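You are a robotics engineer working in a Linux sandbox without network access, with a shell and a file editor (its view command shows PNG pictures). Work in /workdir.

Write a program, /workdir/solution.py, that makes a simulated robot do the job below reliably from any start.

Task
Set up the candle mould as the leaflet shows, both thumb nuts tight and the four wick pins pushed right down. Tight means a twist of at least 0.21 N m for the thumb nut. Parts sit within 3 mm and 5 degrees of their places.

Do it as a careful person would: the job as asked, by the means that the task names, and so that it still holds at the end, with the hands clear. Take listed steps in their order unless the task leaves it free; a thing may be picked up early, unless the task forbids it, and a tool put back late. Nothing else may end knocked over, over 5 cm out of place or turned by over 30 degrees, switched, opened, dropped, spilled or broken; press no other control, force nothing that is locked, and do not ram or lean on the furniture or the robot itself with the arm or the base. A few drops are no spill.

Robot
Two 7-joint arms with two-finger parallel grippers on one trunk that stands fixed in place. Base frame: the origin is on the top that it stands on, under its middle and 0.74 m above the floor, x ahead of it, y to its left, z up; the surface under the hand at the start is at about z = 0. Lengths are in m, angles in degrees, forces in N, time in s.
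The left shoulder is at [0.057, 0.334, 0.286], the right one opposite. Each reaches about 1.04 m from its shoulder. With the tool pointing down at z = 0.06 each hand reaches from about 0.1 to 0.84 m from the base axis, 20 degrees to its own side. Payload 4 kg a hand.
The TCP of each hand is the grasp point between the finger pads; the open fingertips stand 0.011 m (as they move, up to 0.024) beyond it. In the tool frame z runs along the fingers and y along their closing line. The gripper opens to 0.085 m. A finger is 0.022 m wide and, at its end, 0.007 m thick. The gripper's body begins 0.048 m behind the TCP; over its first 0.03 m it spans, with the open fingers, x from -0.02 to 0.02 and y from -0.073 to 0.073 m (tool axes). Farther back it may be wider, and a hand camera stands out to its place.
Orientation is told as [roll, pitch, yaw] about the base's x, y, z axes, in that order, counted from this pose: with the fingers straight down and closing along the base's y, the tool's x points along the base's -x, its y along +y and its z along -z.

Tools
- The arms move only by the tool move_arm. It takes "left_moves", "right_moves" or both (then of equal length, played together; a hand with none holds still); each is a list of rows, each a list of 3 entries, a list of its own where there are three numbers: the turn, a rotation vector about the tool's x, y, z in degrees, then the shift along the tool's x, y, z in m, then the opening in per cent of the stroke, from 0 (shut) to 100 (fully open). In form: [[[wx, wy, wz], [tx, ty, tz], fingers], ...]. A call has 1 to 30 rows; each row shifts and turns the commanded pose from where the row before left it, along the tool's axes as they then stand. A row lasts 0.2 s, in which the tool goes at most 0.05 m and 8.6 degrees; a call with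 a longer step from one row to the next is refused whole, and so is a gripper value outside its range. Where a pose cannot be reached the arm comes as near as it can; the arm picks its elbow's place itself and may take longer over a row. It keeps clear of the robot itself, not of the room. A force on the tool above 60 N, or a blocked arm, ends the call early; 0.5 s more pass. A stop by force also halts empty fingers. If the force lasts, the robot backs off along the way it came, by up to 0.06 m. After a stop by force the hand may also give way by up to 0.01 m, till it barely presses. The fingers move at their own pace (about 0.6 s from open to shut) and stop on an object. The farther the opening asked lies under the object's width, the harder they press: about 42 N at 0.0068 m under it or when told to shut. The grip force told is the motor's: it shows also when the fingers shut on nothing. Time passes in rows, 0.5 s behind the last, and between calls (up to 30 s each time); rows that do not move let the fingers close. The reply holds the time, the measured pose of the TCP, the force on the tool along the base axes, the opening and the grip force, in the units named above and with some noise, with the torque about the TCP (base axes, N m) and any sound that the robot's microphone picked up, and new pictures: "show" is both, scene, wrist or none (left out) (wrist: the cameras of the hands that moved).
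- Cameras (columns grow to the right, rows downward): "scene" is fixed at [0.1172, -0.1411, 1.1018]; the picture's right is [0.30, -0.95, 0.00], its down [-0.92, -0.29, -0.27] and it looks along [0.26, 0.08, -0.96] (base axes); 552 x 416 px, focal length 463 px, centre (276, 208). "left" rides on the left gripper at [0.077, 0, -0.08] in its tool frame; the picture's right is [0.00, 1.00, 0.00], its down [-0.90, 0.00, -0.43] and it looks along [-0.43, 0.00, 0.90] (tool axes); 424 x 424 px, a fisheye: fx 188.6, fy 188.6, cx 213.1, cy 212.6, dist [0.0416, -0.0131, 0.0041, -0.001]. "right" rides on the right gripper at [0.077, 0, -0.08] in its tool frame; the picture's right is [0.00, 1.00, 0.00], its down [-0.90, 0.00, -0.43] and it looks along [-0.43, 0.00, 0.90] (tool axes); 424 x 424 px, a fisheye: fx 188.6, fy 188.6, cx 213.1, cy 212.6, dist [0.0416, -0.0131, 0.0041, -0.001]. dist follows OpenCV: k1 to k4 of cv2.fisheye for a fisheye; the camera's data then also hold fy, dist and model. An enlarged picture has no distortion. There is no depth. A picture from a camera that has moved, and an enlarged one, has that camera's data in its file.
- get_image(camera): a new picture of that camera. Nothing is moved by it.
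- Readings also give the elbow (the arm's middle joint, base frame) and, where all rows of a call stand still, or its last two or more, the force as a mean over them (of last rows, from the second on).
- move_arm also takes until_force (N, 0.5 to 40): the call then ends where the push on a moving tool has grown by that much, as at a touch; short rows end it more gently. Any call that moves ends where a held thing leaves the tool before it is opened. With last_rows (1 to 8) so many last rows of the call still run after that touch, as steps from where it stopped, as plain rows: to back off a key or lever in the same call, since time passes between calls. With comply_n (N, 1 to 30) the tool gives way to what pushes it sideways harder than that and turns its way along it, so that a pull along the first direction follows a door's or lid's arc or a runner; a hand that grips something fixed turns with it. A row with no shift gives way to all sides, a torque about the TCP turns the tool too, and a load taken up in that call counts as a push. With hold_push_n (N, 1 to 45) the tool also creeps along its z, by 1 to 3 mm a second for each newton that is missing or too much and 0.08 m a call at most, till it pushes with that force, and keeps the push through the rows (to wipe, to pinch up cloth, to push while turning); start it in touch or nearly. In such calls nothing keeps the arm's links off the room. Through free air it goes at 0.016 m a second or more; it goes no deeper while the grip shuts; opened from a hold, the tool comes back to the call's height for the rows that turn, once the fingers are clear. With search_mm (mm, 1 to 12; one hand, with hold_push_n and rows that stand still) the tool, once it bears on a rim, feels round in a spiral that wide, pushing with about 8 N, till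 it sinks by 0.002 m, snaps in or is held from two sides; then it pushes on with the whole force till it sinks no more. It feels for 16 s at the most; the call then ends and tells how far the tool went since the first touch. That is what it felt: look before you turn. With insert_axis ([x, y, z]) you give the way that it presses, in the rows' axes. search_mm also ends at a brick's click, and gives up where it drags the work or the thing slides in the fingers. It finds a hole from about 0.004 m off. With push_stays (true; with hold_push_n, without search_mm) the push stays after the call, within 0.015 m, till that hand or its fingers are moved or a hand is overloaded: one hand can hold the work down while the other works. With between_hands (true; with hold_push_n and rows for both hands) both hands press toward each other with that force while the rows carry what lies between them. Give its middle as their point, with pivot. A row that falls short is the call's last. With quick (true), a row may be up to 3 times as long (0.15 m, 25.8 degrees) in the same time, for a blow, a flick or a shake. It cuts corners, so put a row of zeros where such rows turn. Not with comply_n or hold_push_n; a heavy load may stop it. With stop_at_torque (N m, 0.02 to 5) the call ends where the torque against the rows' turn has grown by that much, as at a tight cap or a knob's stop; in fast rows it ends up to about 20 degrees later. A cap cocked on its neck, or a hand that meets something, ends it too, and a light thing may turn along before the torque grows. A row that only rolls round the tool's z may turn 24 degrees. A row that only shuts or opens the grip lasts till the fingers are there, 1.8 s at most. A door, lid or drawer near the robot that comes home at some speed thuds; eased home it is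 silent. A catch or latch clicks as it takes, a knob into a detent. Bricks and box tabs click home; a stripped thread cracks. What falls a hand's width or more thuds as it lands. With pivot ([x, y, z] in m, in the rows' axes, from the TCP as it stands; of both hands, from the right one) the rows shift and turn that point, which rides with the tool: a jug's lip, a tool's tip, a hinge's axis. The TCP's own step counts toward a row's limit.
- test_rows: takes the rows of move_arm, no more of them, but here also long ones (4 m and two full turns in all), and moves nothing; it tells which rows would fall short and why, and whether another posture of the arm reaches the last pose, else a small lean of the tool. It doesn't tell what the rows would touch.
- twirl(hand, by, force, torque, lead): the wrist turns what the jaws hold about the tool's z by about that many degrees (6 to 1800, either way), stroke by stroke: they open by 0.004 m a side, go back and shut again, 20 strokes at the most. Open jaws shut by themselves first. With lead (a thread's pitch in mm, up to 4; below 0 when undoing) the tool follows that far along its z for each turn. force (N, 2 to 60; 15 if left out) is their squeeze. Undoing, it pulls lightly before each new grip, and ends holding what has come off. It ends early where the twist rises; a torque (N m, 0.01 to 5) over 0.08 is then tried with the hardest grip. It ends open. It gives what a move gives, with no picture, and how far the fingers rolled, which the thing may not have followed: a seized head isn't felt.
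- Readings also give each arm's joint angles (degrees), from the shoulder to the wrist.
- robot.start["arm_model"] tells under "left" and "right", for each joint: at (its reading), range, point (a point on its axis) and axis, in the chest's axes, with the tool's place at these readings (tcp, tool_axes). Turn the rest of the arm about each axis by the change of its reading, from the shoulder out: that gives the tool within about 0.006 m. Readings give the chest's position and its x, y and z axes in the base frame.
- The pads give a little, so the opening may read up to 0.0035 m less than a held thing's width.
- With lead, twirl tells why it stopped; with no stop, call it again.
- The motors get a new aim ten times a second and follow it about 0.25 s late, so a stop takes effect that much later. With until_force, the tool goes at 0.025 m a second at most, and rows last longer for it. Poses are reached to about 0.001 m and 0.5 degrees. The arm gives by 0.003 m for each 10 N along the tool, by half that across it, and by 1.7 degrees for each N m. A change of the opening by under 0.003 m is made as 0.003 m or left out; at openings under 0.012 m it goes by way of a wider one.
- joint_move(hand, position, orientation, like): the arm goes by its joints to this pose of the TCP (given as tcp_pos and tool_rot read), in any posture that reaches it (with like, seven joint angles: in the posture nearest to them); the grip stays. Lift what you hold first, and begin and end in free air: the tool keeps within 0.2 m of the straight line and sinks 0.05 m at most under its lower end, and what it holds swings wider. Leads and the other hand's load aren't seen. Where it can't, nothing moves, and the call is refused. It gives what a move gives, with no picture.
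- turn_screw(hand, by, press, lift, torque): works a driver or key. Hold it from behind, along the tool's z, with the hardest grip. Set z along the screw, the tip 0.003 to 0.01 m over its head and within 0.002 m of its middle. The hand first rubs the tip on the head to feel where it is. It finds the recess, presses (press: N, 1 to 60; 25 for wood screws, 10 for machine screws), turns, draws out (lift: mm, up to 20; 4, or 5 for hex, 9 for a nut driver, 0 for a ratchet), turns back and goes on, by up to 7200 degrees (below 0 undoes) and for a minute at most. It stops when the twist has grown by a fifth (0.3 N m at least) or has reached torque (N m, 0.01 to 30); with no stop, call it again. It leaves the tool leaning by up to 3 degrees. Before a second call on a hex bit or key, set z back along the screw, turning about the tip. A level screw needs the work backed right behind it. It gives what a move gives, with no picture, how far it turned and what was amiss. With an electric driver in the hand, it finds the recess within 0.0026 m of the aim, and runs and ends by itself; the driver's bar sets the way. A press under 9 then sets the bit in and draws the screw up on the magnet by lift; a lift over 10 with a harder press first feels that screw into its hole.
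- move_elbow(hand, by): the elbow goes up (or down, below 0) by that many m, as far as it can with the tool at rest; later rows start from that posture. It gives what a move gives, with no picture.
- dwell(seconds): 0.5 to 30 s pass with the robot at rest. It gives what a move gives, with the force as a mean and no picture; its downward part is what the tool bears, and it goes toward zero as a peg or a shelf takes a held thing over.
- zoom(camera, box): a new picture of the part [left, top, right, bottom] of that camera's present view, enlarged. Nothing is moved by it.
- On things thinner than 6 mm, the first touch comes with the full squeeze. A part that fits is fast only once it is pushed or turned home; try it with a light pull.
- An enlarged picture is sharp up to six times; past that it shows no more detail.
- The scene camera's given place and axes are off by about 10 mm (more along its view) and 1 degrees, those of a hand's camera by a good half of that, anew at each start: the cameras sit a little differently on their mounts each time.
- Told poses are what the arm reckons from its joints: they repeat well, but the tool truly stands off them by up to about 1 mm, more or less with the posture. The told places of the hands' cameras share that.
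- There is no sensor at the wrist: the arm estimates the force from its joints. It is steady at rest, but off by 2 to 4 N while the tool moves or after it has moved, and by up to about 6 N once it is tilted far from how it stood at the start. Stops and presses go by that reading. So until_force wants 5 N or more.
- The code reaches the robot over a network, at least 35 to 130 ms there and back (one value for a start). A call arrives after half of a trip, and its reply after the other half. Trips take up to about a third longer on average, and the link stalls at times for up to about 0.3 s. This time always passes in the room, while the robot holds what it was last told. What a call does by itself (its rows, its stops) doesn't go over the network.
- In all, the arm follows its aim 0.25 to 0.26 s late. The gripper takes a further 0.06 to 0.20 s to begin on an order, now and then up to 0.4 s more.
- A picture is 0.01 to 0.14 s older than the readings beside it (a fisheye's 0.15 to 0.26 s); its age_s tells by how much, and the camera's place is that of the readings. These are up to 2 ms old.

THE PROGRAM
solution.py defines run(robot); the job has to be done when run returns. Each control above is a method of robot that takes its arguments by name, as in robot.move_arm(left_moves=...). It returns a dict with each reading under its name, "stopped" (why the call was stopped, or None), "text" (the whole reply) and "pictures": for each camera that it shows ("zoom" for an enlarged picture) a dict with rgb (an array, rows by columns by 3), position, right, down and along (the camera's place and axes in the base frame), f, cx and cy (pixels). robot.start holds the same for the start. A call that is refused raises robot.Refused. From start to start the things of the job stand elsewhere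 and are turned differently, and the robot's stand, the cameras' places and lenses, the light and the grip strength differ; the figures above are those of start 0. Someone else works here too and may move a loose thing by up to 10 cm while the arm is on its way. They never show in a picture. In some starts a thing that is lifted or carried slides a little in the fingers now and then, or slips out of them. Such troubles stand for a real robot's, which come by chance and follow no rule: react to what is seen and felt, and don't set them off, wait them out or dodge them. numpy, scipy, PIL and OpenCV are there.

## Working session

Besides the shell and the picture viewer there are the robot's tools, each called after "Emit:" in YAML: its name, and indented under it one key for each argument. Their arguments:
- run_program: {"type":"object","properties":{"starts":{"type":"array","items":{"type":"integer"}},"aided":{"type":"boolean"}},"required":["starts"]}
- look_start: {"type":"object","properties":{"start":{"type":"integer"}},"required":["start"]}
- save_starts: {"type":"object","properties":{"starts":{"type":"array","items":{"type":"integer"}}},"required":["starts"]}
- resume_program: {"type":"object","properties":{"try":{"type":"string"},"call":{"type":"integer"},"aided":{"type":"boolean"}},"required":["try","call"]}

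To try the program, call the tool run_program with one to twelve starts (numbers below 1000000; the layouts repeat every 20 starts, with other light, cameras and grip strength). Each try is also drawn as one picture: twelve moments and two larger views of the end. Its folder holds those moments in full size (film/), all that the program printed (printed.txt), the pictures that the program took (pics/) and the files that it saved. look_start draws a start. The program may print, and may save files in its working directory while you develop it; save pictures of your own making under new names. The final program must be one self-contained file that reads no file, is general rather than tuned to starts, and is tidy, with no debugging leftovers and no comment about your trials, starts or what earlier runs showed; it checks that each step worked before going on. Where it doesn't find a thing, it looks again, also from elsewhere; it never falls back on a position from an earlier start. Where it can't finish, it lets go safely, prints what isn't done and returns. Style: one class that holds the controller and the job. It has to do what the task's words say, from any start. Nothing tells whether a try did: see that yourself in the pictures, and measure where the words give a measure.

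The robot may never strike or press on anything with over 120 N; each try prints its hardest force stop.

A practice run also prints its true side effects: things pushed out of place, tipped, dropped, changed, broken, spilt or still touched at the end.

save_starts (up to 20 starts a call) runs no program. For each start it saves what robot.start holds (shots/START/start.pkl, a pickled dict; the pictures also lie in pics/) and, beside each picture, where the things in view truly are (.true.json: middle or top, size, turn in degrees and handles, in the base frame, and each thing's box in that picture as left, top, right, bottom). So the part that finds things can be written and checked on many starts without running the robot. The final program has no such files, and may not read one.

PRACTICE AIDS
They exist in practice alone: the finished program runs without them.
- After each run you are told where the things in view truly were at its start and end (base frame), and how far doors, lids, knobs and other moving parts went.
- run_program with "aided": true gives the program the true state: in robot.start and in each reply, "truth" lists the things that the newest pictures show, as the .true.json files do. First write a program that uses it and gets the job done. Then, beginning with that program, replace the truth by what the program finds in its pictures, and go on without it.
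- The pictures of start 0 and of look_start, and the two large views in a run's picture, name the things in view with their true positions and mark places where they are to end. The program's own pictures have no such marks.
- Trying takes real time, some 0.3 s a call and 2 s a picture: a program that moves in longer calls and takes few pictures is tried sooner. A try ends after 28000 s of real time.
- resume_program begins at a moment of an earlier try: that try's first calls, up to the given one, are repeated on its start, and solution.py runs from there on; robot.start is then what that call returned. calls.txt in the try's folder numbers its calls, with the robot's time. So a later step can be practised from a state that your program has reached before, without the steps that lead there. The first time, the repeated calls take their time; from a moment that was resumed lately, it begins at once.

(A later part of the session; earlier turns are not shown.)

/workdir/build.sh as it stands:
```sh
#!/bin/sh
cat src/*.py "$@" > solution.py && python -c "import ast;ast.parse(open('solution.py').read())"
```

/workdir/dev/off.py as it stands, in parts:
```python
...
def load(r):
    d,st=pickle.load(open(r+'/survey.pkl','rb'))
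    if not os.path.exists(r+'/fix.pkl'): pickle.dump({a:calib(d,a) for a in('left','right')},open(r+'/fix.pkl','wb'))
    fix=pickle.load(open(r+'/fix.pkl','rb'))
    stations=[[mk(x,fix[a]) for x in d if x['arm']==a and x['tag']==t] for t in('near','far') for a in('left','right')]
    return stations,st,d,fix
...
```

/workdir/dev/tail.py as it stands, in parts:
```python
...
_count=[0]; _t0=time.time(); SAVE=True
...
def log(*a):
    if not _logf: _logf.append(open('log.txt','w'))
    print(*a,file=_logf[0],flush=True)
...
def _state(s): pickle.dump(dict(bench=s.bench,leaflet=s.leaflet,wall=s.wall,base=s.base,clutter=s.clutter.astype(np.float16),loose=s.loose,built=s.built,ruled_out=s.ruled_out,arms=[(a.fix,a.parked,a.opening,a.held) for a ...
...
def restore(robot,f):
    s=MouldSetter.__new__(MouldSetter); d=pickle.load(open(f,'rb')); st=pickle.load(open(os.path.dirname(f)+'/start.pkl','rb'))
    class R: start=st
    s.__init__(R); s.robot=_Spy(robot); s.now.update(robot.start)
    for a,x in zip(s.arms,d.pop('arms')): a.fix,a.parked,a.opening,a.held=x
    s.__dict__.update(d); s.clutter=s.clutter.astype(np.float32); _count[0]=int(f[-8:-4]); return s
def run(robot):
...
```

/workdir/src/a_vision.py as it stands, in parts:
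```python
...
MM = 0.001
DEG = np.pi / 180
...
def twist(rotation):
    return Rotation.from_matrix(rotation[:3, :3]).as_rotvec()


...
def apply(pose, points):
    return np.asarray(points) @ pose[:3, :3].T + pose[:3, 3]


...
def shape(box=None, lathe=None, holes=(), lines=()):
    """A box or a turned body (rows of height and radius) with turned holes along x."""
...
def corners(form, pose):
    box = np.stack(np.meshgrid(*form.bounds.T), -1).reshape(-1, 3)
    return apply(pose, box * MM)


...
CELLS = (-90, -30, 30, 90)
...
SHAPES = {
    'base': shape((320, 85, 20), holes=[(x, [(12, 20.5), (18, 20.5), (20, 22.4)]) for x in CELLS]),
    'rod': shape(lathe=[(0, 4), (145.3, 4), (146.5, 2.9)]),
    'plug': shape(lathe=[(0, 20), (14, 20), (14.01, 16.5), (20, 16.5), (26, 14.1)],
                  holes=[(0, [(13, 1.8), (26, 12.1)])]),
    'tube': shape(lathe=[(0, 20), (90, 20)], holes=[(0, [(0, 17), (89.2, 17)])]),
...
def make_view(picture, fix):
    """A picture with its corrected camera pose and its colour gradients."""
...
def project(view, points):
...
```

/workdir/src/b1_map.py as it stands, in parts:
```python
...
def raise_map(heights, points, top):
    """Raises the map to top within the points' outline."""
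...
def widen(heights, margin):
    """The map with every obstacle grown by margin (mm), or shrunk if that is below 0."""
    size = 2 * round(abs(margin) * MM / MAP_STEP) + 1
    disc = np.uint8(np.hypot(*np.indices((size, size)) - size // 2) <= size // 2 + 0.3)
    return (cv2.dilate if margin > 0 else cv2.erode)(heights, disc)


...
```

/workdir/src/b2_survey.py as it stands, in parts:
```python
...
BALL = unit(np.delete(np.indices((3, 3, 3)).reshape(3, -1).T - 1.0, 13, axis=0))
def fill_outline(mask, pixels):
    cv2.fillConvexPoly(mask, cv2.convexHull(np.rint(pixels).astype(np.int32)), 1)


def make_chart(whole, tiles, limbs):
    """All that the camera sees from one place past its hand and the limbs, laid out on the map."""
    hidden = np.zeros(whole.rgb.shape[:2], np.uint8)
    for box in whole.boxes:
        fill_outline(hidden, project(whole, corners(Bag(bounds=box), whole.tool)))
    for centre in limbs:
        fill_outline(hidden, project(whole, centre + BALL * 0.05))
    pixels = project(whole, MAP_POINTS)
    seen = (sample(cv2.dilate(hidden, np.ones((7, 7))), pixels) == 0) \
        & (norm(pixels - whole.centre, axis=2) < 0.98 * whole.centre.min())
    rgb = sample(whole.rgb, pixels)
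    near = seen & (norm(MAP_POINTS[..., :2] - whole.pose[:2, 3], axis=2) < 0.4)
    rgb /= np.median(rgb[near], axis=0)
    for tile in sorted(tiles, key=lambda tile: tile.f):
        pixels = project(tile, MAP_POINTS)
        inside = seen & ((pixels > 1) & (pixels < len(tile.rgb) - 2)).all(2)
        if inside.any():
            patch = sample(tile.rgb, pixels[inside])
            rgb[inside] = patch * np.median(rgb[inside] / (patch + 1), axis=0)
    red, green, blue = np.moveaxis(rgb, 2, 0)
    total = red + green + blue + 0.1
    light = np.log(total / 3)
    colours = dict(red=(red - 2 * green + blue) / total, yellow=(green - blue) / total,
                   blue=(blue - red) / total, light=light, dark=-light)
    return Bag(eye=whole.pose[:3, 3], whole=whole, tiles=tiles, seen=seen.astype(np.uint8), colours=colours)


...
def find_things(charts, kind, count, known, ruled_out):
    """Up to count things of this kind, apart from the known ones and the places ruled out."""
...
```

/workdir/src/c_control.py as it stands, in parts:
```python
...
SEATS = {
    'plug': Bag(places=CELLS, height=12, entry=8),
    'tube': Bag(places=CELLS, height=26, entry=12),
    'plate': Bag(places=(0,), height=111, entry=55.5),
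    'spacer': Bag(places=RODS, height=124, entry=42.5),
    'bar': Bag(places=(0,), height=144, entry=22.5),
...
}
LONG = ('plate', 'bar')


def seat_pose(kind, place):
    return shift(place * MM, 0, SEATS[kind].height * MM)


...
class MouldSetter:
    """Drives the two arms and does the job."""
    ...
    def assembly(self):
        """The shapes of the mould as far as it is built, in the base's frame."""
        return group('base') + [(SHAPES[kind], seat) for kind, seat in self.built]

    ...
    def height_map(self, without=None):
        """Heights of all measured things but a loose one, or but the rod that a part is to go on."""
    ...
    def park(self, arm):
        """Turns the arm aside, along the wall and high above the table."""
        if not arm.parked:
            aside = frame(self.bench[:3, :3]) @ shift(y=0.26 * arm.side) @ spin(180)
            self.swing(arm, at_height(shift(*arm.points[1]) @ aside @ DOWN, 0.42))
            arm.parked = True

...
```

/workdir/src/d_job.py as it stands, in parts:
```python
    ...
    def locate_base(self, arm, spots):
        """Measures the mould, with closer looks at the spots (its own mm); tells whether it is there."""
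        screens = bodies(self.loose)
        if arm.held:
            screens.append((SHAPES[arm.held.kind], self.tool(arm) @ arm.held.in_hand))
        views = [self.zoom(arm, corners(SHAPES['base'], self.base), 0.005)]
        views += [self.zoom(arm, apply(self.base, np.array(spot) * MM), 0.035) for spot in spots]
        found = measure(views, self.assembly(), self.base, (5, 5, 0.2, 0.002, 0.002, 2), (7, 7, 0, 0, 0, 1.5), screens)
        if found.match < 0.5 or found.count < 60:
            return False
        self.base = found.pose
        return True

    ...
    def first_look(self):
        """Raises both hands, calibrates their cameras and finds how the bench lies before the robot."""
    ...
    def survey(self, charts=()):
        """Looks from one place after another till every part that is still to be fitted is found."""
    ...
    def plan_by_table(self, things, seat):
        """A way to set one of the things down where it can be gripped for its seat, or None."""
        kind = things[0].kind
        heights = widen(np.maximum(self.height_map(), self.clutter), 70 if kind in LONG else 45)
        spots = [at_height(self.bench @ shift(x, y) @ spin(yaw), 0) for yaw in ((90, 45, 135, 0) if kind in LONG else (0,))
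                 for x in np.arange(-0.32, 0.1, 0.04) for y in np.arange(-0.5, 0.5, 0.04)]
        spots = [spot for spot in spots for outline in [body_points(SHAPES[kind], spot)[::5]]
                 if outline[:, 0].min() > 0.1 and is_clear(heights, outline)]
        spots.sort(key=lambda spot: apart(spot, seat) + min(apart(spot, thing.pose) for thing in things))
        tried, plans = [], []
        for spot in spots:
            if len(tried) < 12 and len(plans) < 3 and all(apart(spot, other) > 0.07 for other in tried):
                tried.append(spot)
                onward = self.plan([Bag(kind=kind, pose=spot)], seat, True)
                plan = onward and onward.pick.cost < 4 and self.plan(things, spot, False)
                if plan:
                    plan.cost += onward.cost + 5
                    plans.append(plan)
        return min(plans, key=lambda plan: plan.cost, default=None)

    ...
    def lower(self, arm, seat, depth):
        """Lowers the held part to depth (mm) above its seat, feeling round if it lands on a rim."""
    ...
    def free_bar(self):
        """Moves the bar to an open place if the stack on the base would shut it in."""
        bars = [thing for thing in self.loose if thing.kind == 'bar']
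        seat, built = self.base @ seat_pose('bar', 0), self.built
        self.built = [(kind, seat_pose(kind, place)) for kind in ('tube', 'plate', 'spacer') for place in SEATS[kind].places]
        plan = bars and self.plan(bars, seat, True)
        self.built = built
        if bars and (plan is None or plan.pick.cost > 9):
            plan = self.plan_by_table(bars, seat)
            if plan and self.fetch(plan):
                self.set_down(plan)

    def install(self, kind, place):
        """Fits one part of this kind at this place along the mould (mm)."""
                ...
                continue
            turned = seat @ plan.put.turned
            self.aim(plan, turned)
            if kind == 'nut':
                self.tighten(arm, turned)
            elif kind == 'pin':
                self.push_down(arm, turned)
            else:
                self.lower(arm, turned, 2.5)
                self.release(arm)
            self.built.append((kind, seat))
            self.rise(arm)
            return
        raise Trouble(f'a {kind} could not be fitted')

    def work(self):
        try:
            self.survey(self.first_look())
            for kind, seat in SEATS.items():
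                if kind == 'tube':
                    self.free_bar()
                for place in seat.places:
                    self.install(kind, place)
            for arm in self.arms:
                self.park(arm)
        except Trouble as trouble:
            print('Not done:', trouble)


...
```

```bash
cd /workdir && grep -v "^      #" runs/012_start100/log.txt | cut -c1-330 | head -40; grep "^      #" runs/012_start100/log.txt | cut -c1-200 | sed -n '1,6p;14,30p'; ls runs/012_start100
```

```text
  calibrate 12s 0.93 [ 0.2  2.  10.4][ 0.7 -0.6 -0.2]
  calibrate 12s 0.93 [-3.3 -1.8  7.9][-0.2 -0.1 -0. ]
  first_look 64s [300.   0.   0.][0. 0. 0.]
  take_stock 2s 4 charts False base False 
  take_stock 2s 5 charts False base False 
  take_stock 5s 6 charts False base False 
  take_stock 10s 7 charts False base False 
  take_stock 7s 8 charts False base False 
  take_stock 6s 9 charts False base False 
      #1 t2 move_ l  [250.7 189.9 419.6] [ 0.  -9.9 -0.1] F[ 1.1 -1.5  1.1] w85.1 g0 
      #2 t5 move_ r  [ 250.6 -190.9  420.2] [ -0.1 -10.2  -0.2] F[-0.7 -0.6  1.1] w85.1 g0 
      #3 t8 joint l  [250.  190.  420.3] [ -0.2 -10.1   0. ] F[-0.8 -1.2 -1.1] w85.1 g0 
      #5 t10 move_ l  [250.1 190.  420.3] [ -0.2 -10.1   0. ] F[-0.8 -1.2 -1.2] w85.1 g0 
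      #9 t13 move_ l  [250.1 190.  420.3] [ -0.2 -10.1   0. ] F[-0.8 -1.3 -1.2] w51.3 g0 
      #13 t15 move_ l  [250.1 190.  420.2] [ -0.2 -10.1   0. ] F[-0.8 -1.2 -1.1] w85.1 g0 
      #51 t54 move_ l  [ 60.4 595.7 420.2] [ -0.1   0.2 180. ] F[ 1.4  0.3 -0.2] w85.1 g0 
      #52 t58 joint r  [  56.4 -594.5  420.3] [  0.    0.2 180. ] F[ 0.  -0.4 -0.1] w85.1 g0 
      #54 t64 joint l  [239.8 399.6 419.9] [ 0.2 -0.1 44.8] F[-0.2  1.8  0. ] w85.1 g0 
      #63 t69 move_ l  [239.8 399.8 419.8] [ 0.2  0.  44.9] F[-0.2  1.9  0. ] w85.1 g0 
      #64 t83 joint l  [ -0.4 420.6 420.2] [ 0.  -0.1 45. ] F[1.4 0.6 0.8] w85.1 g0 
      #73 t88 move_ l  [ -0.4 420.6 420.2] [ 0.  -0.1 45. ] F[1.4 0.6 0.8] w85.1 g0 
      #74 t98 joint l  [199.5  79.4 420.1] [ 0.2 -0.2 45. ] F[ 3.4  2.1 -0.3] w85.1 g0 
      #83 t107 move_ l  [199.6  79.5 420.2] [ 0.2 -0.1 45.1] F[ 3.5  2.  -0.2] w85.1 g0 
      #84 t110 joint l  [339.7 260.5 419.7] [ 0.1  0.1 45.1] F[0.8 0.4 1.3] w85.1 g0 
      #93 t121 move_ l  [339.6 260.1 419.7] [ 0.1  0.  45. ] F[0.8 0.3 1.3] w85.1 g0 
      #94 t122 move_ r  [  56.6 -594.4  420.3] [   0.     0.1 -180. ] F[ 0.  -0.4 -0.1] w85.1 g0 
      #95 t128 joint l  [ 60.1 595.6 419.9] [   0.1    0.1 -180. ] F[ 1.3  1.1 -0.2] w85.1 g0 
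      #97 t138 joint r  [  -0.4 -360.6  420.2] [  0.    0.1 -44.8] F[-0.3  0.3  0.4] w85.1 g0 
      #106 t147 move_ r  [  -0.4 -360.6  420.2] [  0.    0.1 -44.8] F[-0.3  0.4  0.4] w85.1 g0 
      #107 t158 joint r  [ 319.5 -219.9  419.8] [  0.1  -0.1 -45.1] F[-0.5 -0.8  1.5] w85.1 g0 
      #116 t167 move_ r  [ 319.6 -220.1  420.1] [  0.2  -0.1 -45.2] F[-0.5 -0.8  1.6] w85.1 g0 
calls.txt
chart0031.pkl
chart0038.pkl
chart0050.pkl
chart0062.pkl
chart0072.pkl
chart0082.pkl
chart0092.pkl
chart0105.pkl
chart0115.pkl
film
film.png
log.txt
pics
printed.txt
solution.py
start.pkl
```

```bash
cd /workdir && cat > dev/live.py <<'E'
import os,pickle,glob,time,sys
exec(''.join(open('/workdir/src/'+f).read() for f in sorted(os.listdir('/workdir/src'))))
np.set_printoptions(precision=1,suppress=True,linewidth=200)
NAMES={'silicone plug':'plug','mould tube':'tube','wick pin':'pin','pouring plate':'plate','pin guide bar':'bar','spacer':'spacer','mould base':'base','thumb nut':'nut'}
def P(p): return f"{p[:3,3]*1000}{twist(p)/DEG}"
def mkv(d):
    v=make_view(d['pic'],np.eye(4)); v.pose=d['pose']; v.tool=d['tool']; v.boxes=d['boxes']; v.dist=d['dist']; return v
def load_chart(f):
    vs,limbs=pickle.load(open(f,'rb')); vs=[mkv(d) for d in vs]; return make_chart(vs[0],vs[1:],limbs)
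def chart_pic(ch):
    l=ch.colours
    return np.uint8(np.clip(np.dstack([l['light']+2*l['blue'],l['light']+l['yellow'],l['light']+2*l['red']+l['yellow']])*90+128,0,255)*(0.3+0.7*ch.seen[...,None]))[::-1,::-1]
E
python - <<'E'
exec(open('/workdir/dev/live.py').read())
C=[load_chart(f) for f in sorted(glob.glob('runs/012_start100/chart*'))[:3]]
ims=[cv2.resize(chart_pic(c),(525,375)) for c in C]
cv2.imwrite('v/a.png',np.vstack([np.hstack(ims),np.hstack([cv2.resize(np.uint8(c.whole.rgb[...,::-1]),(525,525)) for c in C])]))
E
```

```text
(no output)
```

View /workdir/v/a.png

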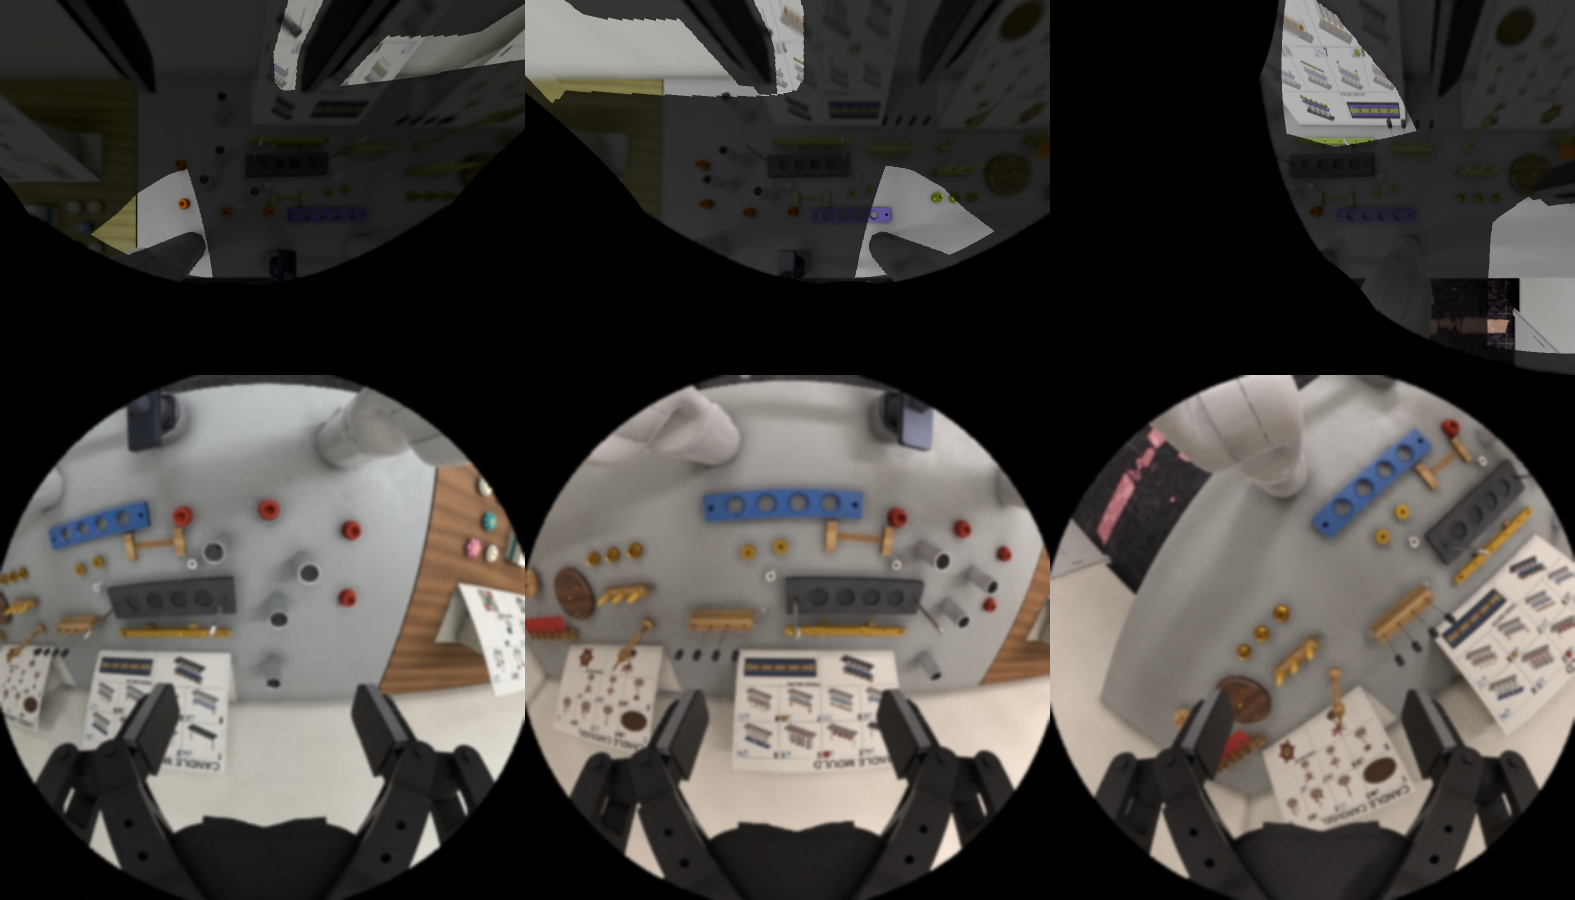

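```bash
cd /workdir && python - <<'E'
p='src/b2_survey.py'; s=open(p).read()
s=s.replace('''    for centre in limbs:
        fill_outline(hidden, project(whole, centre + BALL * 0.05))
''','''    for centre in limbs:
        if apply(inv(whole.pose), centre)[2] > 0.06:
            fill_outline(hidden, project(whole, centre + BALL * 0.05))
''')
open(p,'w').write(s)
E
python - <<'E'
exec(open('/workdir/dev/live.py').read())
C=[load_chart(f) for f in sorted(glob.glob('runs/012_start100/chart*'))[:6]]
ims=[cv2.resize(chart_pic(c),(420,300)) for c in C]
cv2.imwrite('v/a.png',np.vstack([np.hstack(ims[:3]),np.hstack(ims[3:])]))
print([P(t.pose) for k in('bar','base') for t in find_things(C[:2],k,1,[],[])])
E
sh build.sh dev/tail.py
```

```text
['[473.  -49.9  11.5][ 0.1 -0.2 90.2]', '[383.2 -40.4   0. ][-0.   0.  91.2]']
```

View /workdir/v/a.png

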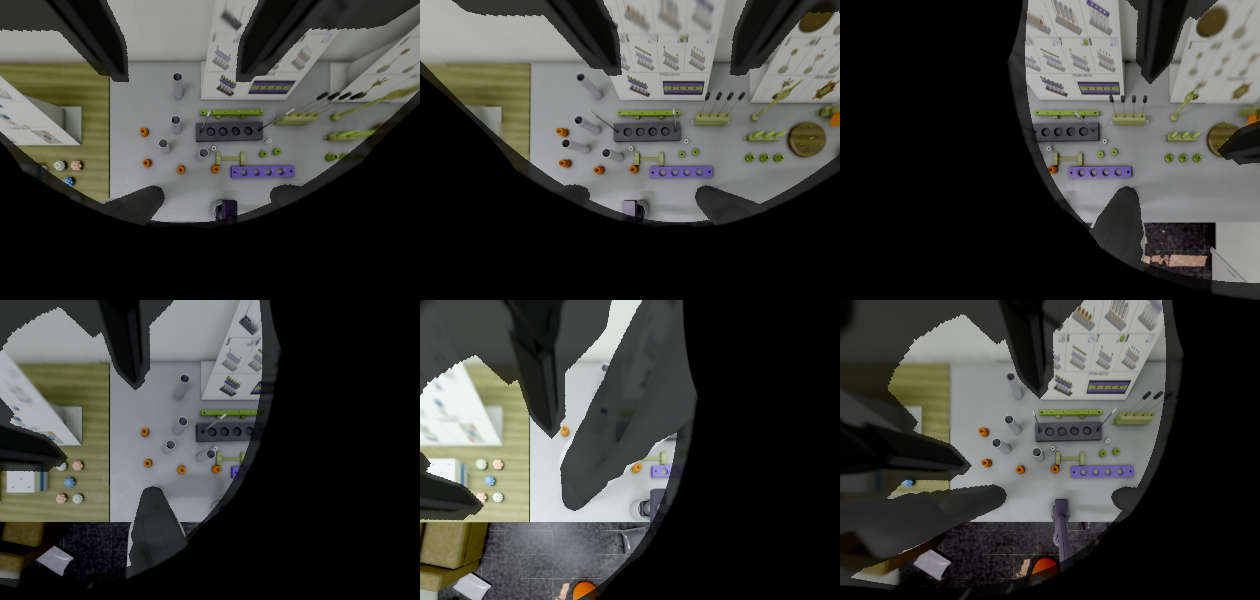

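Emit:
run_program:
  starts: [100,101,113]
  aided: true

```text
start 100: the program ran to its end; ended at 321 s after 171 calls; force stops 0; side effects: none; picture: runs/013_start100/film.png
truly, at the start (base frame, m): mould base middle [0.385, -0.04, 0.083], turned -89.0 degrees; silicone plug middle [0.203, 0.024, 0.013], turned 124.0 degrees; mould tube middle [0.264, 0.1, 0.045], turned 3.0 degrees; wick pin middle [0.441, -0.292, 0.084], turned -90.0 degrees; silicone plug middle [0.2, 0.194, 0.013], turned 34.0 degrees; mould tube middle [0.398, 0.214, 0.045], turned 1.0 degrees; wick pin middle [0.441, -0.331, 0.084], turned -90.0 degrees; silicone plug middle [0.232, 0.36, 0.013], turned 62.0 degrees; mould tube middle [0.573, 0.207, 0.045], turned 45.0 degrees; wick pin middle [0.442, -0.37, 0.084], turned -90.0 degrees; silicone plug middle [0.385, 0.374, 0.013], turned -57.0 degrees; mould tube middle [0.302, 0.265, 0.045], turned -175.0 degrees; wick pin middle [0.442, -0.409, 0.084], turned -90.0 degrees; pouring plate middle [0.19, -0.206, 0.007], turned -89.0 degrees; pin guide bar middle [0.475, -0.05, 0.017], turned -90.0 degrees; spacer middle [0.338, -0.231, 0.01], turned 49.0 degrees
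truly, at the end (base frame, m): mould base middle [0.385, -0.04, 0.083], turned -89.0 degrees; silicone plug middle [0.385, -0.07, 0.025], turned -164.0 degrees; mould tube middle [0.264, 0.1, 0.045], turned 3.0 degrees; wick pin middle [0.441, -0.292, 0.084], turned -90.0 degrees; silicone plug middle [0.383, -0.01, 0.025], turned 15.0 degrees; mould tube middle [0.398, 0.214, 0.045], turned 1.0 degrees; wick pin middle [0.441, -0.331, 0.084], turned -90.0 degrees; silicone plug middle [0.352, 0.162, 0.015], turned -8.0 degrees; mould tube middle [0.573, 0.207, 0.045], turned 45.0 degrees; wick pin middle [0.442, -0.37, 0.084], turned -90.0 degrees; silicone plug middle [0.387, -0.131, 0.025], turned -66.0 degrees; mould tube middle [0.302, 0.265, 0.045], turned -175.0 degrees; wick pin middle [0.442, -0.409, 0.084], turned -90.0 degrees; pouring plate middle [0.19, -0.206, 0.007], turned -89.0 degrees; pin guide bar middle [0.475, -0.05, 0.017], turned -90.0 degrees; spacer middle [0.338, -0.231, 0.01], turned 49.0 degrees
Not done: the right arm was stopped on its way: stopped (right hand): the held thing left the tool; the commanded pose is now the measured one
built 3

start 101: the program ran to its end; ended at 593 s after 311 calls; force stops 0; side effects: mould tube2 is still touched; picture: runs/013_start101/film.png
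truly, at the start (base frame, m): mould base middle [0.387, -0.062, 0.083], turned -88.0 degrees; silicone plug middle [0.383, 0.383, 0.013], turned 94.0 degrees; mould tube middle [0.273, 0.217, 0.045], turned -89.0 degrees; wick pin middle [0.441, -0.292, 0.084], turned -90.0 degrees; silicone plug middle [0.394, 0.318, 0.013], turned -171.0 degrees; mould tube middle [0.387, 0.207, 0.045], turned -31.0 degrees; wick pin middle [0.441, -0.331, 0.084], turned -90.0 degrees; silicone plug middle [0.312, 0.312, 0.013], turned -167.0 degrees; mould tube middle [0.484, 0.234, 0.045], turned 26.0 degrees; wick pin middle [0.442, -0.37, 0.084], turned -90.0 degrees; silicone plug middle [0.052, 0.115, 0.013], turned 81.0 degrees; mould tube middle [0.267, 0.135, 0.045], turned 60.0 degrees; wick pin middle [0.442, -0.409, 0.084], turned -90.0 degrees; pouring plate middle [0.207, -0.092, 0.014], turned -56.0 degrees; pin guide bar middle [0.475, -0.05, 0.017], turned -90.0 degrees; spacer middle [0.387, -0.348, 0.01], turned -136.0 degrees
truly, at the end (base frame, m): mould base middle [0.387, -0.062, 0.083], turned -88.0 degrees; silicone plug middle [0.388, -0.093, 0.025], turned 76.0 degrees; mould tube middle [0.273, 0.217, 0.045], turned -89.0 degrees; wick pin middle [0.441, -0.292, 0.084], turned -90.0 degrees; silicone plug middle [0.391, -0.153, 0.025], turned 176.0 degrees; mould tube middle [0.39, -0.153, 0.071], turned -13.0 degrees; wick pin middle [0.441, -0.331, 0.084], turned -90.0 degrees; silicone plug middle [0.382, 0.027, 0.025], turned 141.0 degrees; mould tube middle [0.387, -0.092, 0.246], turned 19.0 degrees; wick pin middle [0.442, -0.37, 0.084], turned -90.0 degrees; silicone plug middle [0.386, -0.031, 0.025], turned 23.0 degrees; mould tube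 middle [0.267, 0.135, 0.045], turned 60.0 degrees; wick pin middle [0.442, -0.409, 0.084], turned -90.0 degrees; pouring plate middle [0.207, -0.092, 0.014], turned -56.0 degrees; pin guide bar middle [0.475, -0.05, 0.017], turned -90.0 degrees; spacer middle [0.387, -0.348, 0.01], turned -136.0 degrees
Not done: the mould is not where it was
built 5

start 113: the program ran to its end; ended at 648 s after 362 calls; force stops 0; side effects: none; picture: runs/013_start113/film.png
truly, at the start (base frame, m): mould base middle [0.392, 0.076, 0.083], turned -92.0 degrees; silicone plug middle [0.17, 0.105, 0.013], turned 102.0 degrees; mould tube middle [0.378, 0.389, 0.045], turned 7.0 degrees; wick pin middle [0.441, -0.192, 0.084], turned -90.0 degrees; silicone plug middle [0.182, 0.35, 0.013], turned -161.0 degrees; mould tube middle [0.532, 0.417, 0.045], turned 14.0 degrees; wick pin middle [0.441, -0.231, 0.084], turned -90.0 degrees; silicone plug middle [0.305, 0.463, 0.013], turned 166.0 degrees; mould tube middle [0.268, 0.334, 0.045], turned 105.0 degrees; wick pin middle [0.441, -0.27, 0.084], turned -90.0 degrees; silicone plug middle [0.345, 0.316, 0.013], turned -99.0 degrees; mould tube middle [0.45, 0.455, 0.045], turned 122.0 degrees; wick pin middle [0.442, -0.309, 0.084], turned -90.0 degrees; pouring plate middle [0.255, 0.05, 0.019], turned -90.0 degrees; pin guide bar middle [0.469, 0.053, 0.017], turned -91.0 degrees; spacer middle [0.343, -0.335, 0.01], turned -42.0 degrees
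truly, at the end (base frame, m): mould base middle [0.392, 0.076, 0.083], turned -92.0 degrees; silicone plug middle [0.39, 0.045, 0.025], turned 150.0 degrees; mould tube middle [0.388, -0.015, 0.071], turned 6.0 degrees; wick pin middle [0.441, -0.192, 0.084], turned -90.0 degrees; silicone plug middle [0.394, 0.165, 0.025], turned 177.0 degrees; mould tube middle [0.391, 0.046, 0.071], turned 13.0 degrees; wick pin middle [0.441, -0.231, 0.084], turned -90.0 degrees; silicone plug middle [0.392, 0.105, 0.025], turned 154.0 degrees; mould tube middle [0.394, 0.165, 0.071], turned 63.0 degrees; wick pin middle [0.441, -0.27, 0.084], turned -90.0 degrees; silicone plug middle [0.389, -0.014, 0.025], turned -94.0 degrees; mould tube middle [0.392, 0.105, 0.071], turned 110.0 degrees; wick pin middle [0.442, -0.309, 0.084], turned -90.0 degrees; pouring plate middle [0.391, 0.075, 0.118], turned -92.0 degrees; pin guide bar middle [0.469, 0.053, 0.017], turned -91.0 degrees; spacer middle [0.396, 0.213, 0.134], turned -55.0 degrees
Not done: no bar can be reached
built 11
```

```bash
cd /workdir; grep -v "^      #" runs/013_start100/log.txt | cut -c1-420 | head -16; echo ...; tail -14 runs/013_start100/log.txt | cut -c1-260; echo; tail -8 runs/013_start101/log.txt | cut -c1-220; echo; grep -v "^      #" runs/013_start113/log.txt | grep -v "fit " | cut -c1-150 | sed -n '20,60p'
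```

```text
  calibrate 11s 0.92 [-0.1  2.  10.4][ 0.7 -0.5 -0.2]
  calibrate 11s 0.78 [-3.1 -2.3  9.8][-0.1 -0.   0. ]
  first_look 65s [471.8 -49.9   0. ][0.  0.  0.3]
  take_stock 45s 4 charts True base [382.4 -40.2   0. ][-0.   0.  91.1] pla[ 187.9 -206.1]1.91 bar[473.6 -49.9]1.80 pin[ 440.6 -291.4]1.81 pin[ 438.9 -329.4]1.62 pin[ 439.4 -367.9]1.61 pin[ 439.4 -406.9]1.53 tub[300.6 263.2]1.85 tub[394.6 212. ]1.83 tub[261.9  98.9]1.78 tub[569.7 206.3]1.64 plu[198.6 194.2]1.77 plu[383.6 372.4]1.67 plu[200.  24.]1.50 plu[230.9 359.6]1.44 nut[ 273.8 -208.6]1.90 nut[ 284.2 -274.2]1.90 
  plan 3s left cost 5.6 pick 0.0 put 5.0 w33 tilt 0 plug at [383.6 372.4   0. ]
    fit locate #66 [ 1.1  1.1 -0.1][ 0. -0.  0.] m0.82 n301
    fit locate #69 [ 0.4  0.4 -0.2][ 0. -0.  0.] m0.78 n268
  fetch 49s True
    fit look_in_hand #76 [-0.5 -0.4  0. ][ 0.1 -0.7 -0. ] m0.70 n213
    fit locate_base #77 [-0.9 -1.7 -0. ][-0.   0.   0.1] m0.76 n506
    fit locate_base #80 [ 0.5 -0.1  0.1][ 0.  -0.   0.2] m0.75 n215
  lower 13s [ 0.1 -0.5 -0.8][-0.1 -0.2 -0. ]
  install 96s =========== plug -90 done at call 87, t 141, real 257
  plan 2s left cost 0.6 pick 0.0 put 0.0 w33 tilt 0 plug at [200.  24.   0.]
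    fit locate #91 [ 1.9  0.1 -0.1][ 0. -0.  0.] m0.76 n279
    fit locate #94 [ 0.4 -0.1 -0.1][-0.  -0.1 -0. ] m0.66 n224
...
      #160 t300 move_ r  [200.  172.4 225.4] [  0.  16. -51.] F[-1.2  1.1 -0.1] w45.5 g0 
      #161 t302 joint r  [196.2 175.7 224.7] [  0.2   0.2 -40.9] F[-0.7 -1.2  1.5] w45.5 g0 
    fit locate #163 [-1.2 -0.2 -0.3][-0. -0. -0.] m0.61 n224
      #164 t304 move_ r  [195.1 177.  225. ] [ -0.2  -0.1 -40.9] F[-0.6 -0.1  0.5] w45.5 g0 
      #165 t312 move_ r until=9 [194.9 176.8  63.6] [ -0.2  -0.1 -40.9] F[-0.6 -0.6  1.2] w45.5 g0 
    fit locate #166 [ 1.4  0.1 -1. ][ 0. -0. -0.] m0.66 n225
      #167 t314 move_ r until=9 [196.3 175.   37.4] [  0.1   0.2 -40.9] F[-0.9  0.1  2. ] w45.5 g0 
      #168 t316 move_ r  [196.3 175.1  37.6] [  0.2   0.2 -40.9] F[-1.2  0.3  1.8] w32.0 g36 
      #169 t317 move_ r  [195.9 175.1  57.7] [  0.2   0.2 -40.9] F[-0.1  1.8  0.6] w32.0 g36 
      #170 t319 move_ r  [196.  175.3 239. ] [  0.1   0.2 -40.9] F[-1.6 -3.3 -1.2] w32.0 g36 
  fetch 25s True
      #171 t321 joint r  [293.3 126.2 238.6] [  0.2   0.  -45.4] F[-1.6 -0.5  2.4] w0.0 g28 stopped (right hand): the held thing left the tool; the commanded pose is now the measured one heard: thud
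!! aim: Trouble the right arm was stopped on its way: stopped (right hand): the held thing left the tool; the commanded pose is now the measured one
!! install: Trouble the right arm was stopped on its way: stopped (right hand): the held thing left the tool; the commanded pose is now the measured one

      #304 t587 move_ l  [484.5 235.  104.5] [ 0.3  0.  70.1] F[ 0.8  0.2 -0.3] w38.9 g43 
      #305 t589 move_ l  [482.4 235.  284. ] [ 0.1  0.  70.1] F[1.6 0.4 0.5] w38.9 g42 
  fetch 18s True
      #306 t592 joint l  [387.3 -92.1 284.9] [-0.2 -0.2 63.3] F[0.6 1.  1.2] w38.9 g42 
    fit look_in_hand #308 [-2.4  0.2  2. ][-0.   2.1  0. ] m0.63 n126
    fit locate_base #309 [-0.8 -0.7 -0. ][-0.  -0.  -0.7] m0.47 n543
!! aim: Trouble the mould is not where it was
!! install: Trouble the mould is not where it was

  plan 1s left cost 5.3 pick 0.0 put 5.0 w33 tilt 0 plug at [426.7 312.9   0. ]
  plan 2s right cost 8.4 pick 1.0 put 2.5 w40 tilt 15 plug at [184.7 349.    0. ]
  plan 1s None
  plan 1s right cost 6.8 pick 0.0 put 5.0 w33 tilt 0 plug at [147.1 152.1   0. ]
  plan 2s right cost 5.9 pick 1.0 put 0.0 w40 tilt 15 plug at [184.7 349.    0. ]
  fetch 49s True
  plan 1s right cost 6.2 pick 0.0 put 5.0 w33 tilt 0 plug at [146.8 232.9   0. ]
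  fetch 45s True
  lower 9s [-0.5 -0.1 -0.4][-0.2  0.5  0. ]
  install 177s =========== plug 90 done at call 186, t 346, real 593
  plan 0s None
  plan 2s left cost 1.4 pick 0.0 put 0.0 w40 tilt 0 tube at [376.4 388.7   0. ]
  fetch 35s True
  lower 12s [-0.2 -0.8 -1.6][ 0.1  0.  -0.1]
  install 77s =========== tube -90 done at call 213, t 402, real 671
  plan 2s left cost 0.6 pick 0.0 put 0.0 w40 tilt 0 tube at [529.6 416.5   0. ]
  fetch 33s True
  lower 16s [-0.3 -0.2 -1.4][ 0.1  0.4 -0. ]
  install 82s =========== tube -30 done at call 238, t 444, real 753
  plan 1s left cost 0.6 pick 0.0 put 0.0 w40 tilt 0 tube at [448.  454.5   0. ]
  fetch 29s True
  lower 14s [ 0.4  0.  -1.9][-0.  -0.2  0. ]
  install 74s =========== tube 30 done at call 263, t 486, real 827
  plan 3s left cost 3.3 pick 0.0 put 0.0 w40 tilt 15 tube at [266. 334.   0.]
  fetch 30s True
  lower 10s [0.2 0.4 1.9][-0.2 -0.1  0.1]
  install 66s =========== tube 90 done at call 288, t 525, real 893
  plan 1s left cost 1.2 pick 0.0 put 1.0 w54 tilt 0 plate at [253.8  52.5   9.2]
  fetch 25s True
  lower 27s [ 0.1 -0.6 -0.3][-0.1  0.1 -0.2]
  install 71s =========== plate 0 done at call 316, t 563, real 964
  plan 3s left cost 0.3 pick 0.0 put 0.0 w20 tilt 0 spacer at [193.1   0.2   0. ]
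  fetch 19s True
  lower 12s [-0.  -0.6  0.7][-0.1  0.  -0.2]
  install 47s =========== spacer -137.5 done at call 338, t 600, real 1011
  plan 2s right cost 1.6 pick 0.0 put 0.0 w20 tilt 0 spacer at [ 341.6 -334.8    0. ]
  fetch 24s True
  lower 26s [-0.7 -0.3  0.4][0.2 0.1 0.1]
  install 70s =========== spacer 137.5 done at call 362, t 648, real 1081
  plan 1s None
  plan 1s right cost 0.4 pick 0.0 put 0.0 w20 tilt 0 bar at [227.4  72.3   0. ]
```

View /workdir/runs/013_start100/film.png

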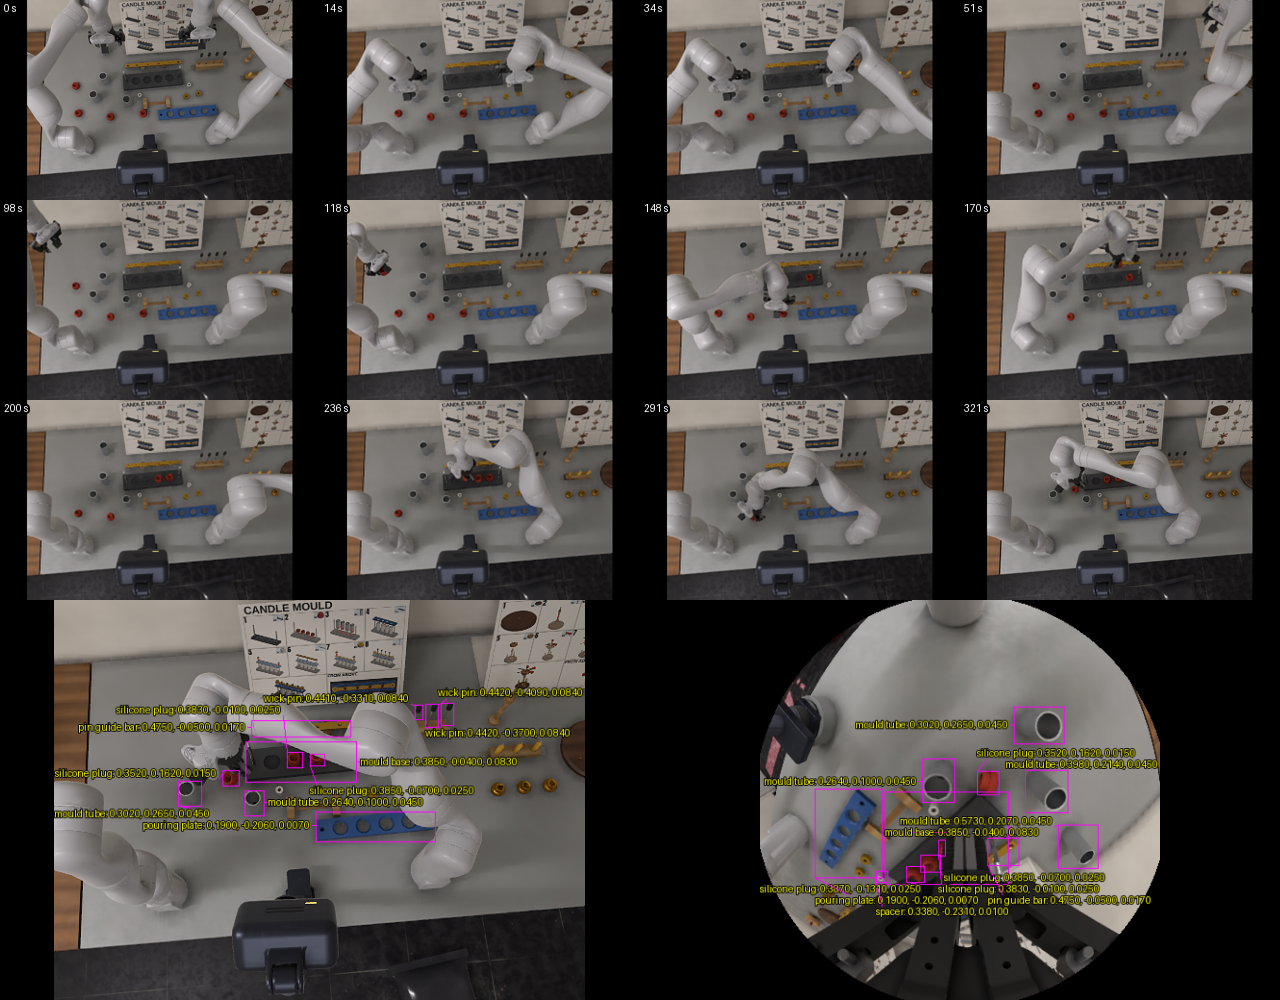

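```bash
cd /workdir && ls runs/013_start101/f03* ; python - <<'E'
import cv2,numpy as np
a=[cv2.imread(f'runs/013_start101/f{n:04d}.jpg') for n in (308,309)]
b=np.hstack(a); cv2.imwrite('v/a.png',cv2.resize(b,None,fx=1.2,fy=1.2))
E
grep "fit locate_base" runs/013_start1*/log.txt | awk '{print $(NF-1),$NF}' | tr '\n' ' '
```

```text
runs/013_start101/f0301.jpg
runs/013_start101/f0308.jpg
runs/013_start101/f0308.pkl
runs/013_start101/f0309.jpg
runs/013_start101/f0309.pkl
m0.76 n506 m0.75 n215 m0.70 n461 m0.78 n301 m0.60 n427 m0.69 n275 m0.63 n462 m0.61 n251 m0.66 n462 m0.75 n310 m0.66 n447 m0.58 n232 m0.69 n456 m0.59 n279 m0.51 n525 m0.53 n311 m0.47 n543 m0.65 n468 m0.72 n294 m0.70 n406 m0.72 n241 m0.74 n473 m0.76 n244 m0.81 n473 m0.74 n336 m0.60 n607 m0.59 n353 m0.62 n605 m0.70 n369 m0.67 n737 m0.75 n275 m0.62 n653 m0.67 n383 m0.70 n347 m0.83 n851 m0.65 n684 
```

View /workdir/v/a.png

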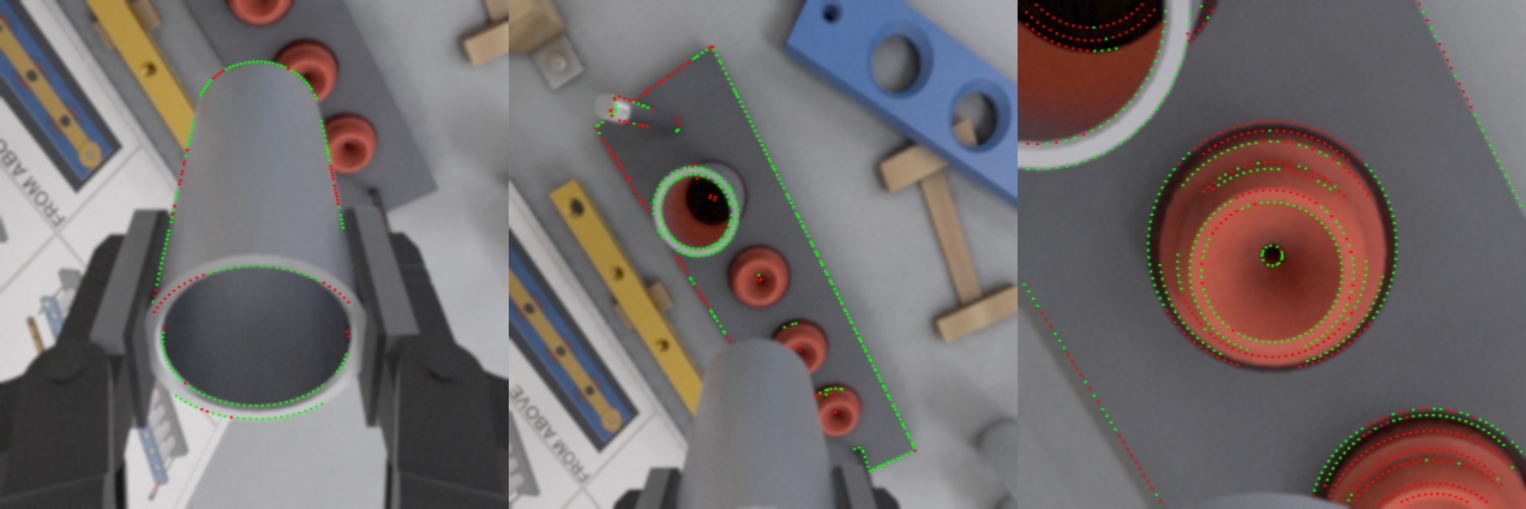

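```bash
cd /workdir && python - <<'E'
p='src/c_control.py'; s=open(p).read()
s=s.replace("[(SHAPES[kind], seat) for kind, seat in self.built]","[(SHAPES[kind], seat_pose(kind, place)) for kind, place in self.built]")
open(p,'w').write(s)
p='src/d_job.py'; s=open(p).read()
s=s.replace("if found.match < 0.5 or found.count < 60:","if found.match < 0.38 or found.count < 60:")
s=s.replace("heights = widen(np.maximum(self.height_map(), self.clutter), 70 if kind in LONG else 45)\n","""heights = widen(np.maximum(self.height_map(), self.clutter), 26 if kind in LONG else 45)
        raise_map(heights, corners(shape((380, 200, 1)), self.base), 1)
""")
s=s.replace("""        self.built = [(kind, seat_pose(kind, place)) for kind in ('tube', 'plate', 'spacer') for place in SEATS[kind].places]
""","""        self.built = STEPS[:STEPS.index(('bar', 0))]
""")
s=s.replace("self.lower(arm, turned, 2.5)","self.lower(arm, turned, 3.5)").replace("self.built.append((kind, seat))","self.built.append((kind, place))")
a=s.index('    def work(')
s=s[:a]+'''    def build(self):
        for kind, place in STEPS:
            if (kind, place) not in self.built:
                if (kind, place) == ('tube', CELLS[0]):
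                    self.free_bar()
                self.install(kind, place)
        for arm in self.arms:
            self.park(arm)

    def work(self):
        try:
            self.survey(self.first_look())
            self.build()
        except Trouble as trouble:
            print('Not done:', trouble)


def run(robot):
    MouldSetter(robot).work()
'''
open(p,'w').write(s)
p='src/c_control.py'; s=open(p).read()
s=s.replace("LONG = ('plate', 'bar')\n","STEPS = [(kind, place) for kind, seat in SEATS.items() for place in seat.places]\nLONG = ('plate', 'bar')\n")
open(p,'w').write(s)
s=open('dev/tail.py').read()
s=s.replace("s.__dict__.update(d);","s.__dict__.update(d); s.built=[(k,x if np.isscalar(x) else round(x[0,3]/MM,1)) for k,x in s.built];")
s=s.replace("_count[0]=int(f[-8:-4]); return s","_count[0]=int(f[-8:-4]); pickle.dump(st,open('start.pkl','wb')); return s")
open('dev/tail.py','w').write(s)
E
cat > dev/res.sh <<'E'
#!/bin/sh
# res.sh RUN CALL 'python statements using s'
cat > /tmp/res_tail.py <<F
def run(robot):
    s=restore(robot,'/workdir/runs/$1/state$2.pkl'); L,R=s.arms
    try:
$(echo "$3" | sed 's/^/        /')
    except Exception: log(traceback.format_exc()); print(traceback.format_exc()[-300:])
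    _state(s); print('calls',_count[0],'built',len(s.built))
F
sh build.sh dev/tail.py /tmp/res_tail.py
E
sh dev/res.sh 013_start113 0186 "s.free_bar()
for k,x in STEPS[4:12]: s.install(k,x)"; sed -n '184,188p' runs/013_start113/calls.txt | cut -c1-150
```

```text
184 342.9 s move_arm
185 344.1 s move_arm
186 345.8 s move_arm
187 350.2 s move_arm
188 360.4 s joint_move
```

Emit:
resume_program:
  try: "013_start113"
  call: 186
  aided: true

```text
start 113: the program ran to its end; ended at 729 s after 227 calls; force stops 0; side effects: none; picture: runs/014_start113/film.png
truly, at the start (base frame, m): mould base middle [0.392, 0.076, 0.083], turned -92.0 degrees; silicone plug middle [0.17, 0.105, 0.013], turned 102.0 degrees; mould tube middle [0.378, 0.389, 0.045], turned 7.0 degrees; wick pin middle [0.441, -0.192, 0.084], turned -90.0 degrees; silicone plug middle [0.182, 0.35, 0.013], turned -161.0 degrees; mould tube middle [0.532, 0.417, 0.045], turned 14.0 degrees; wick pin middle [0.441, -0.231, 0.084], turned -90.0 degrees; silicone plug middle [0.305, 0.463, 0.013], turned 166.0 degrees; mould tube middle [0.268, 0.334, 0.045], turned 105.0 degrees; wick pin middle [0.441, -0.27, 0.084], turned -90.0 degrees; silicone plug middle [0.345, 0.316, 0.013], turned -99.0 degrees; mould tube middle [0.45, 0.455, 0.045], turned 122.0 degrees; wick pin middle [0.442, -0.309, 0.084], turned -90.0 degrees; pouring plate middle [0.255, 0.05, 0.019], turned -90.0 degrees; pin guide bar middle [0.469, 0.053, 0.017], turned -91.0 degrees; spacer middle [0.343, -0.335, 0.01], turned -42.0 degrees
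truly, at the end (base frame, m): mould base middle [0.392, 0.076, 0.083], turned -92.0 degrees; silicone plug middle [0.39, 0.045, 0.025], turned 150.0 degrees; mould tube middle [0.388, -0.015, 0.071], turned 6.0 degrees; wick pin middle [0.441, -0.192, 0.084], turned -90.0 degrees; silicone plug middle [0.395, 0.165, 0.025], turned 177.0 degrees; mould tube middle [0.39, 0.045, 0.071], turned 12.0 degrees; wick pin middle [0.441, -0.231, 0.084], turned -90.0 degrees; silicone plug middle [0.393, 0.105, 0.025], turned 154.0 degrees; mould tube middle [0.395, 0.164, 0.071], turned 62.0 degrees; wick pin middle [0.441, -0.27, 0.084], turned -90.0 degrees; silicone plug middle [0.388, -0.015, 0.025], turned -94.0 degrees; mould tube middle [0.393, 0.105, 0.071], turned 110.0 degrees; wick pin middle [0.442, -0.309, 0.084], turned -90.0 degrees; pouring plate middle [0.391, 0.075, 0.118], turned -92.0 degrees; pin guide bar middle [0.392, 0.075, 0.149], turned 88.0 degrees; spacer middle [0.397, 0.214, 0.134], turned -58.0 degrees
calls 413 built 12
```

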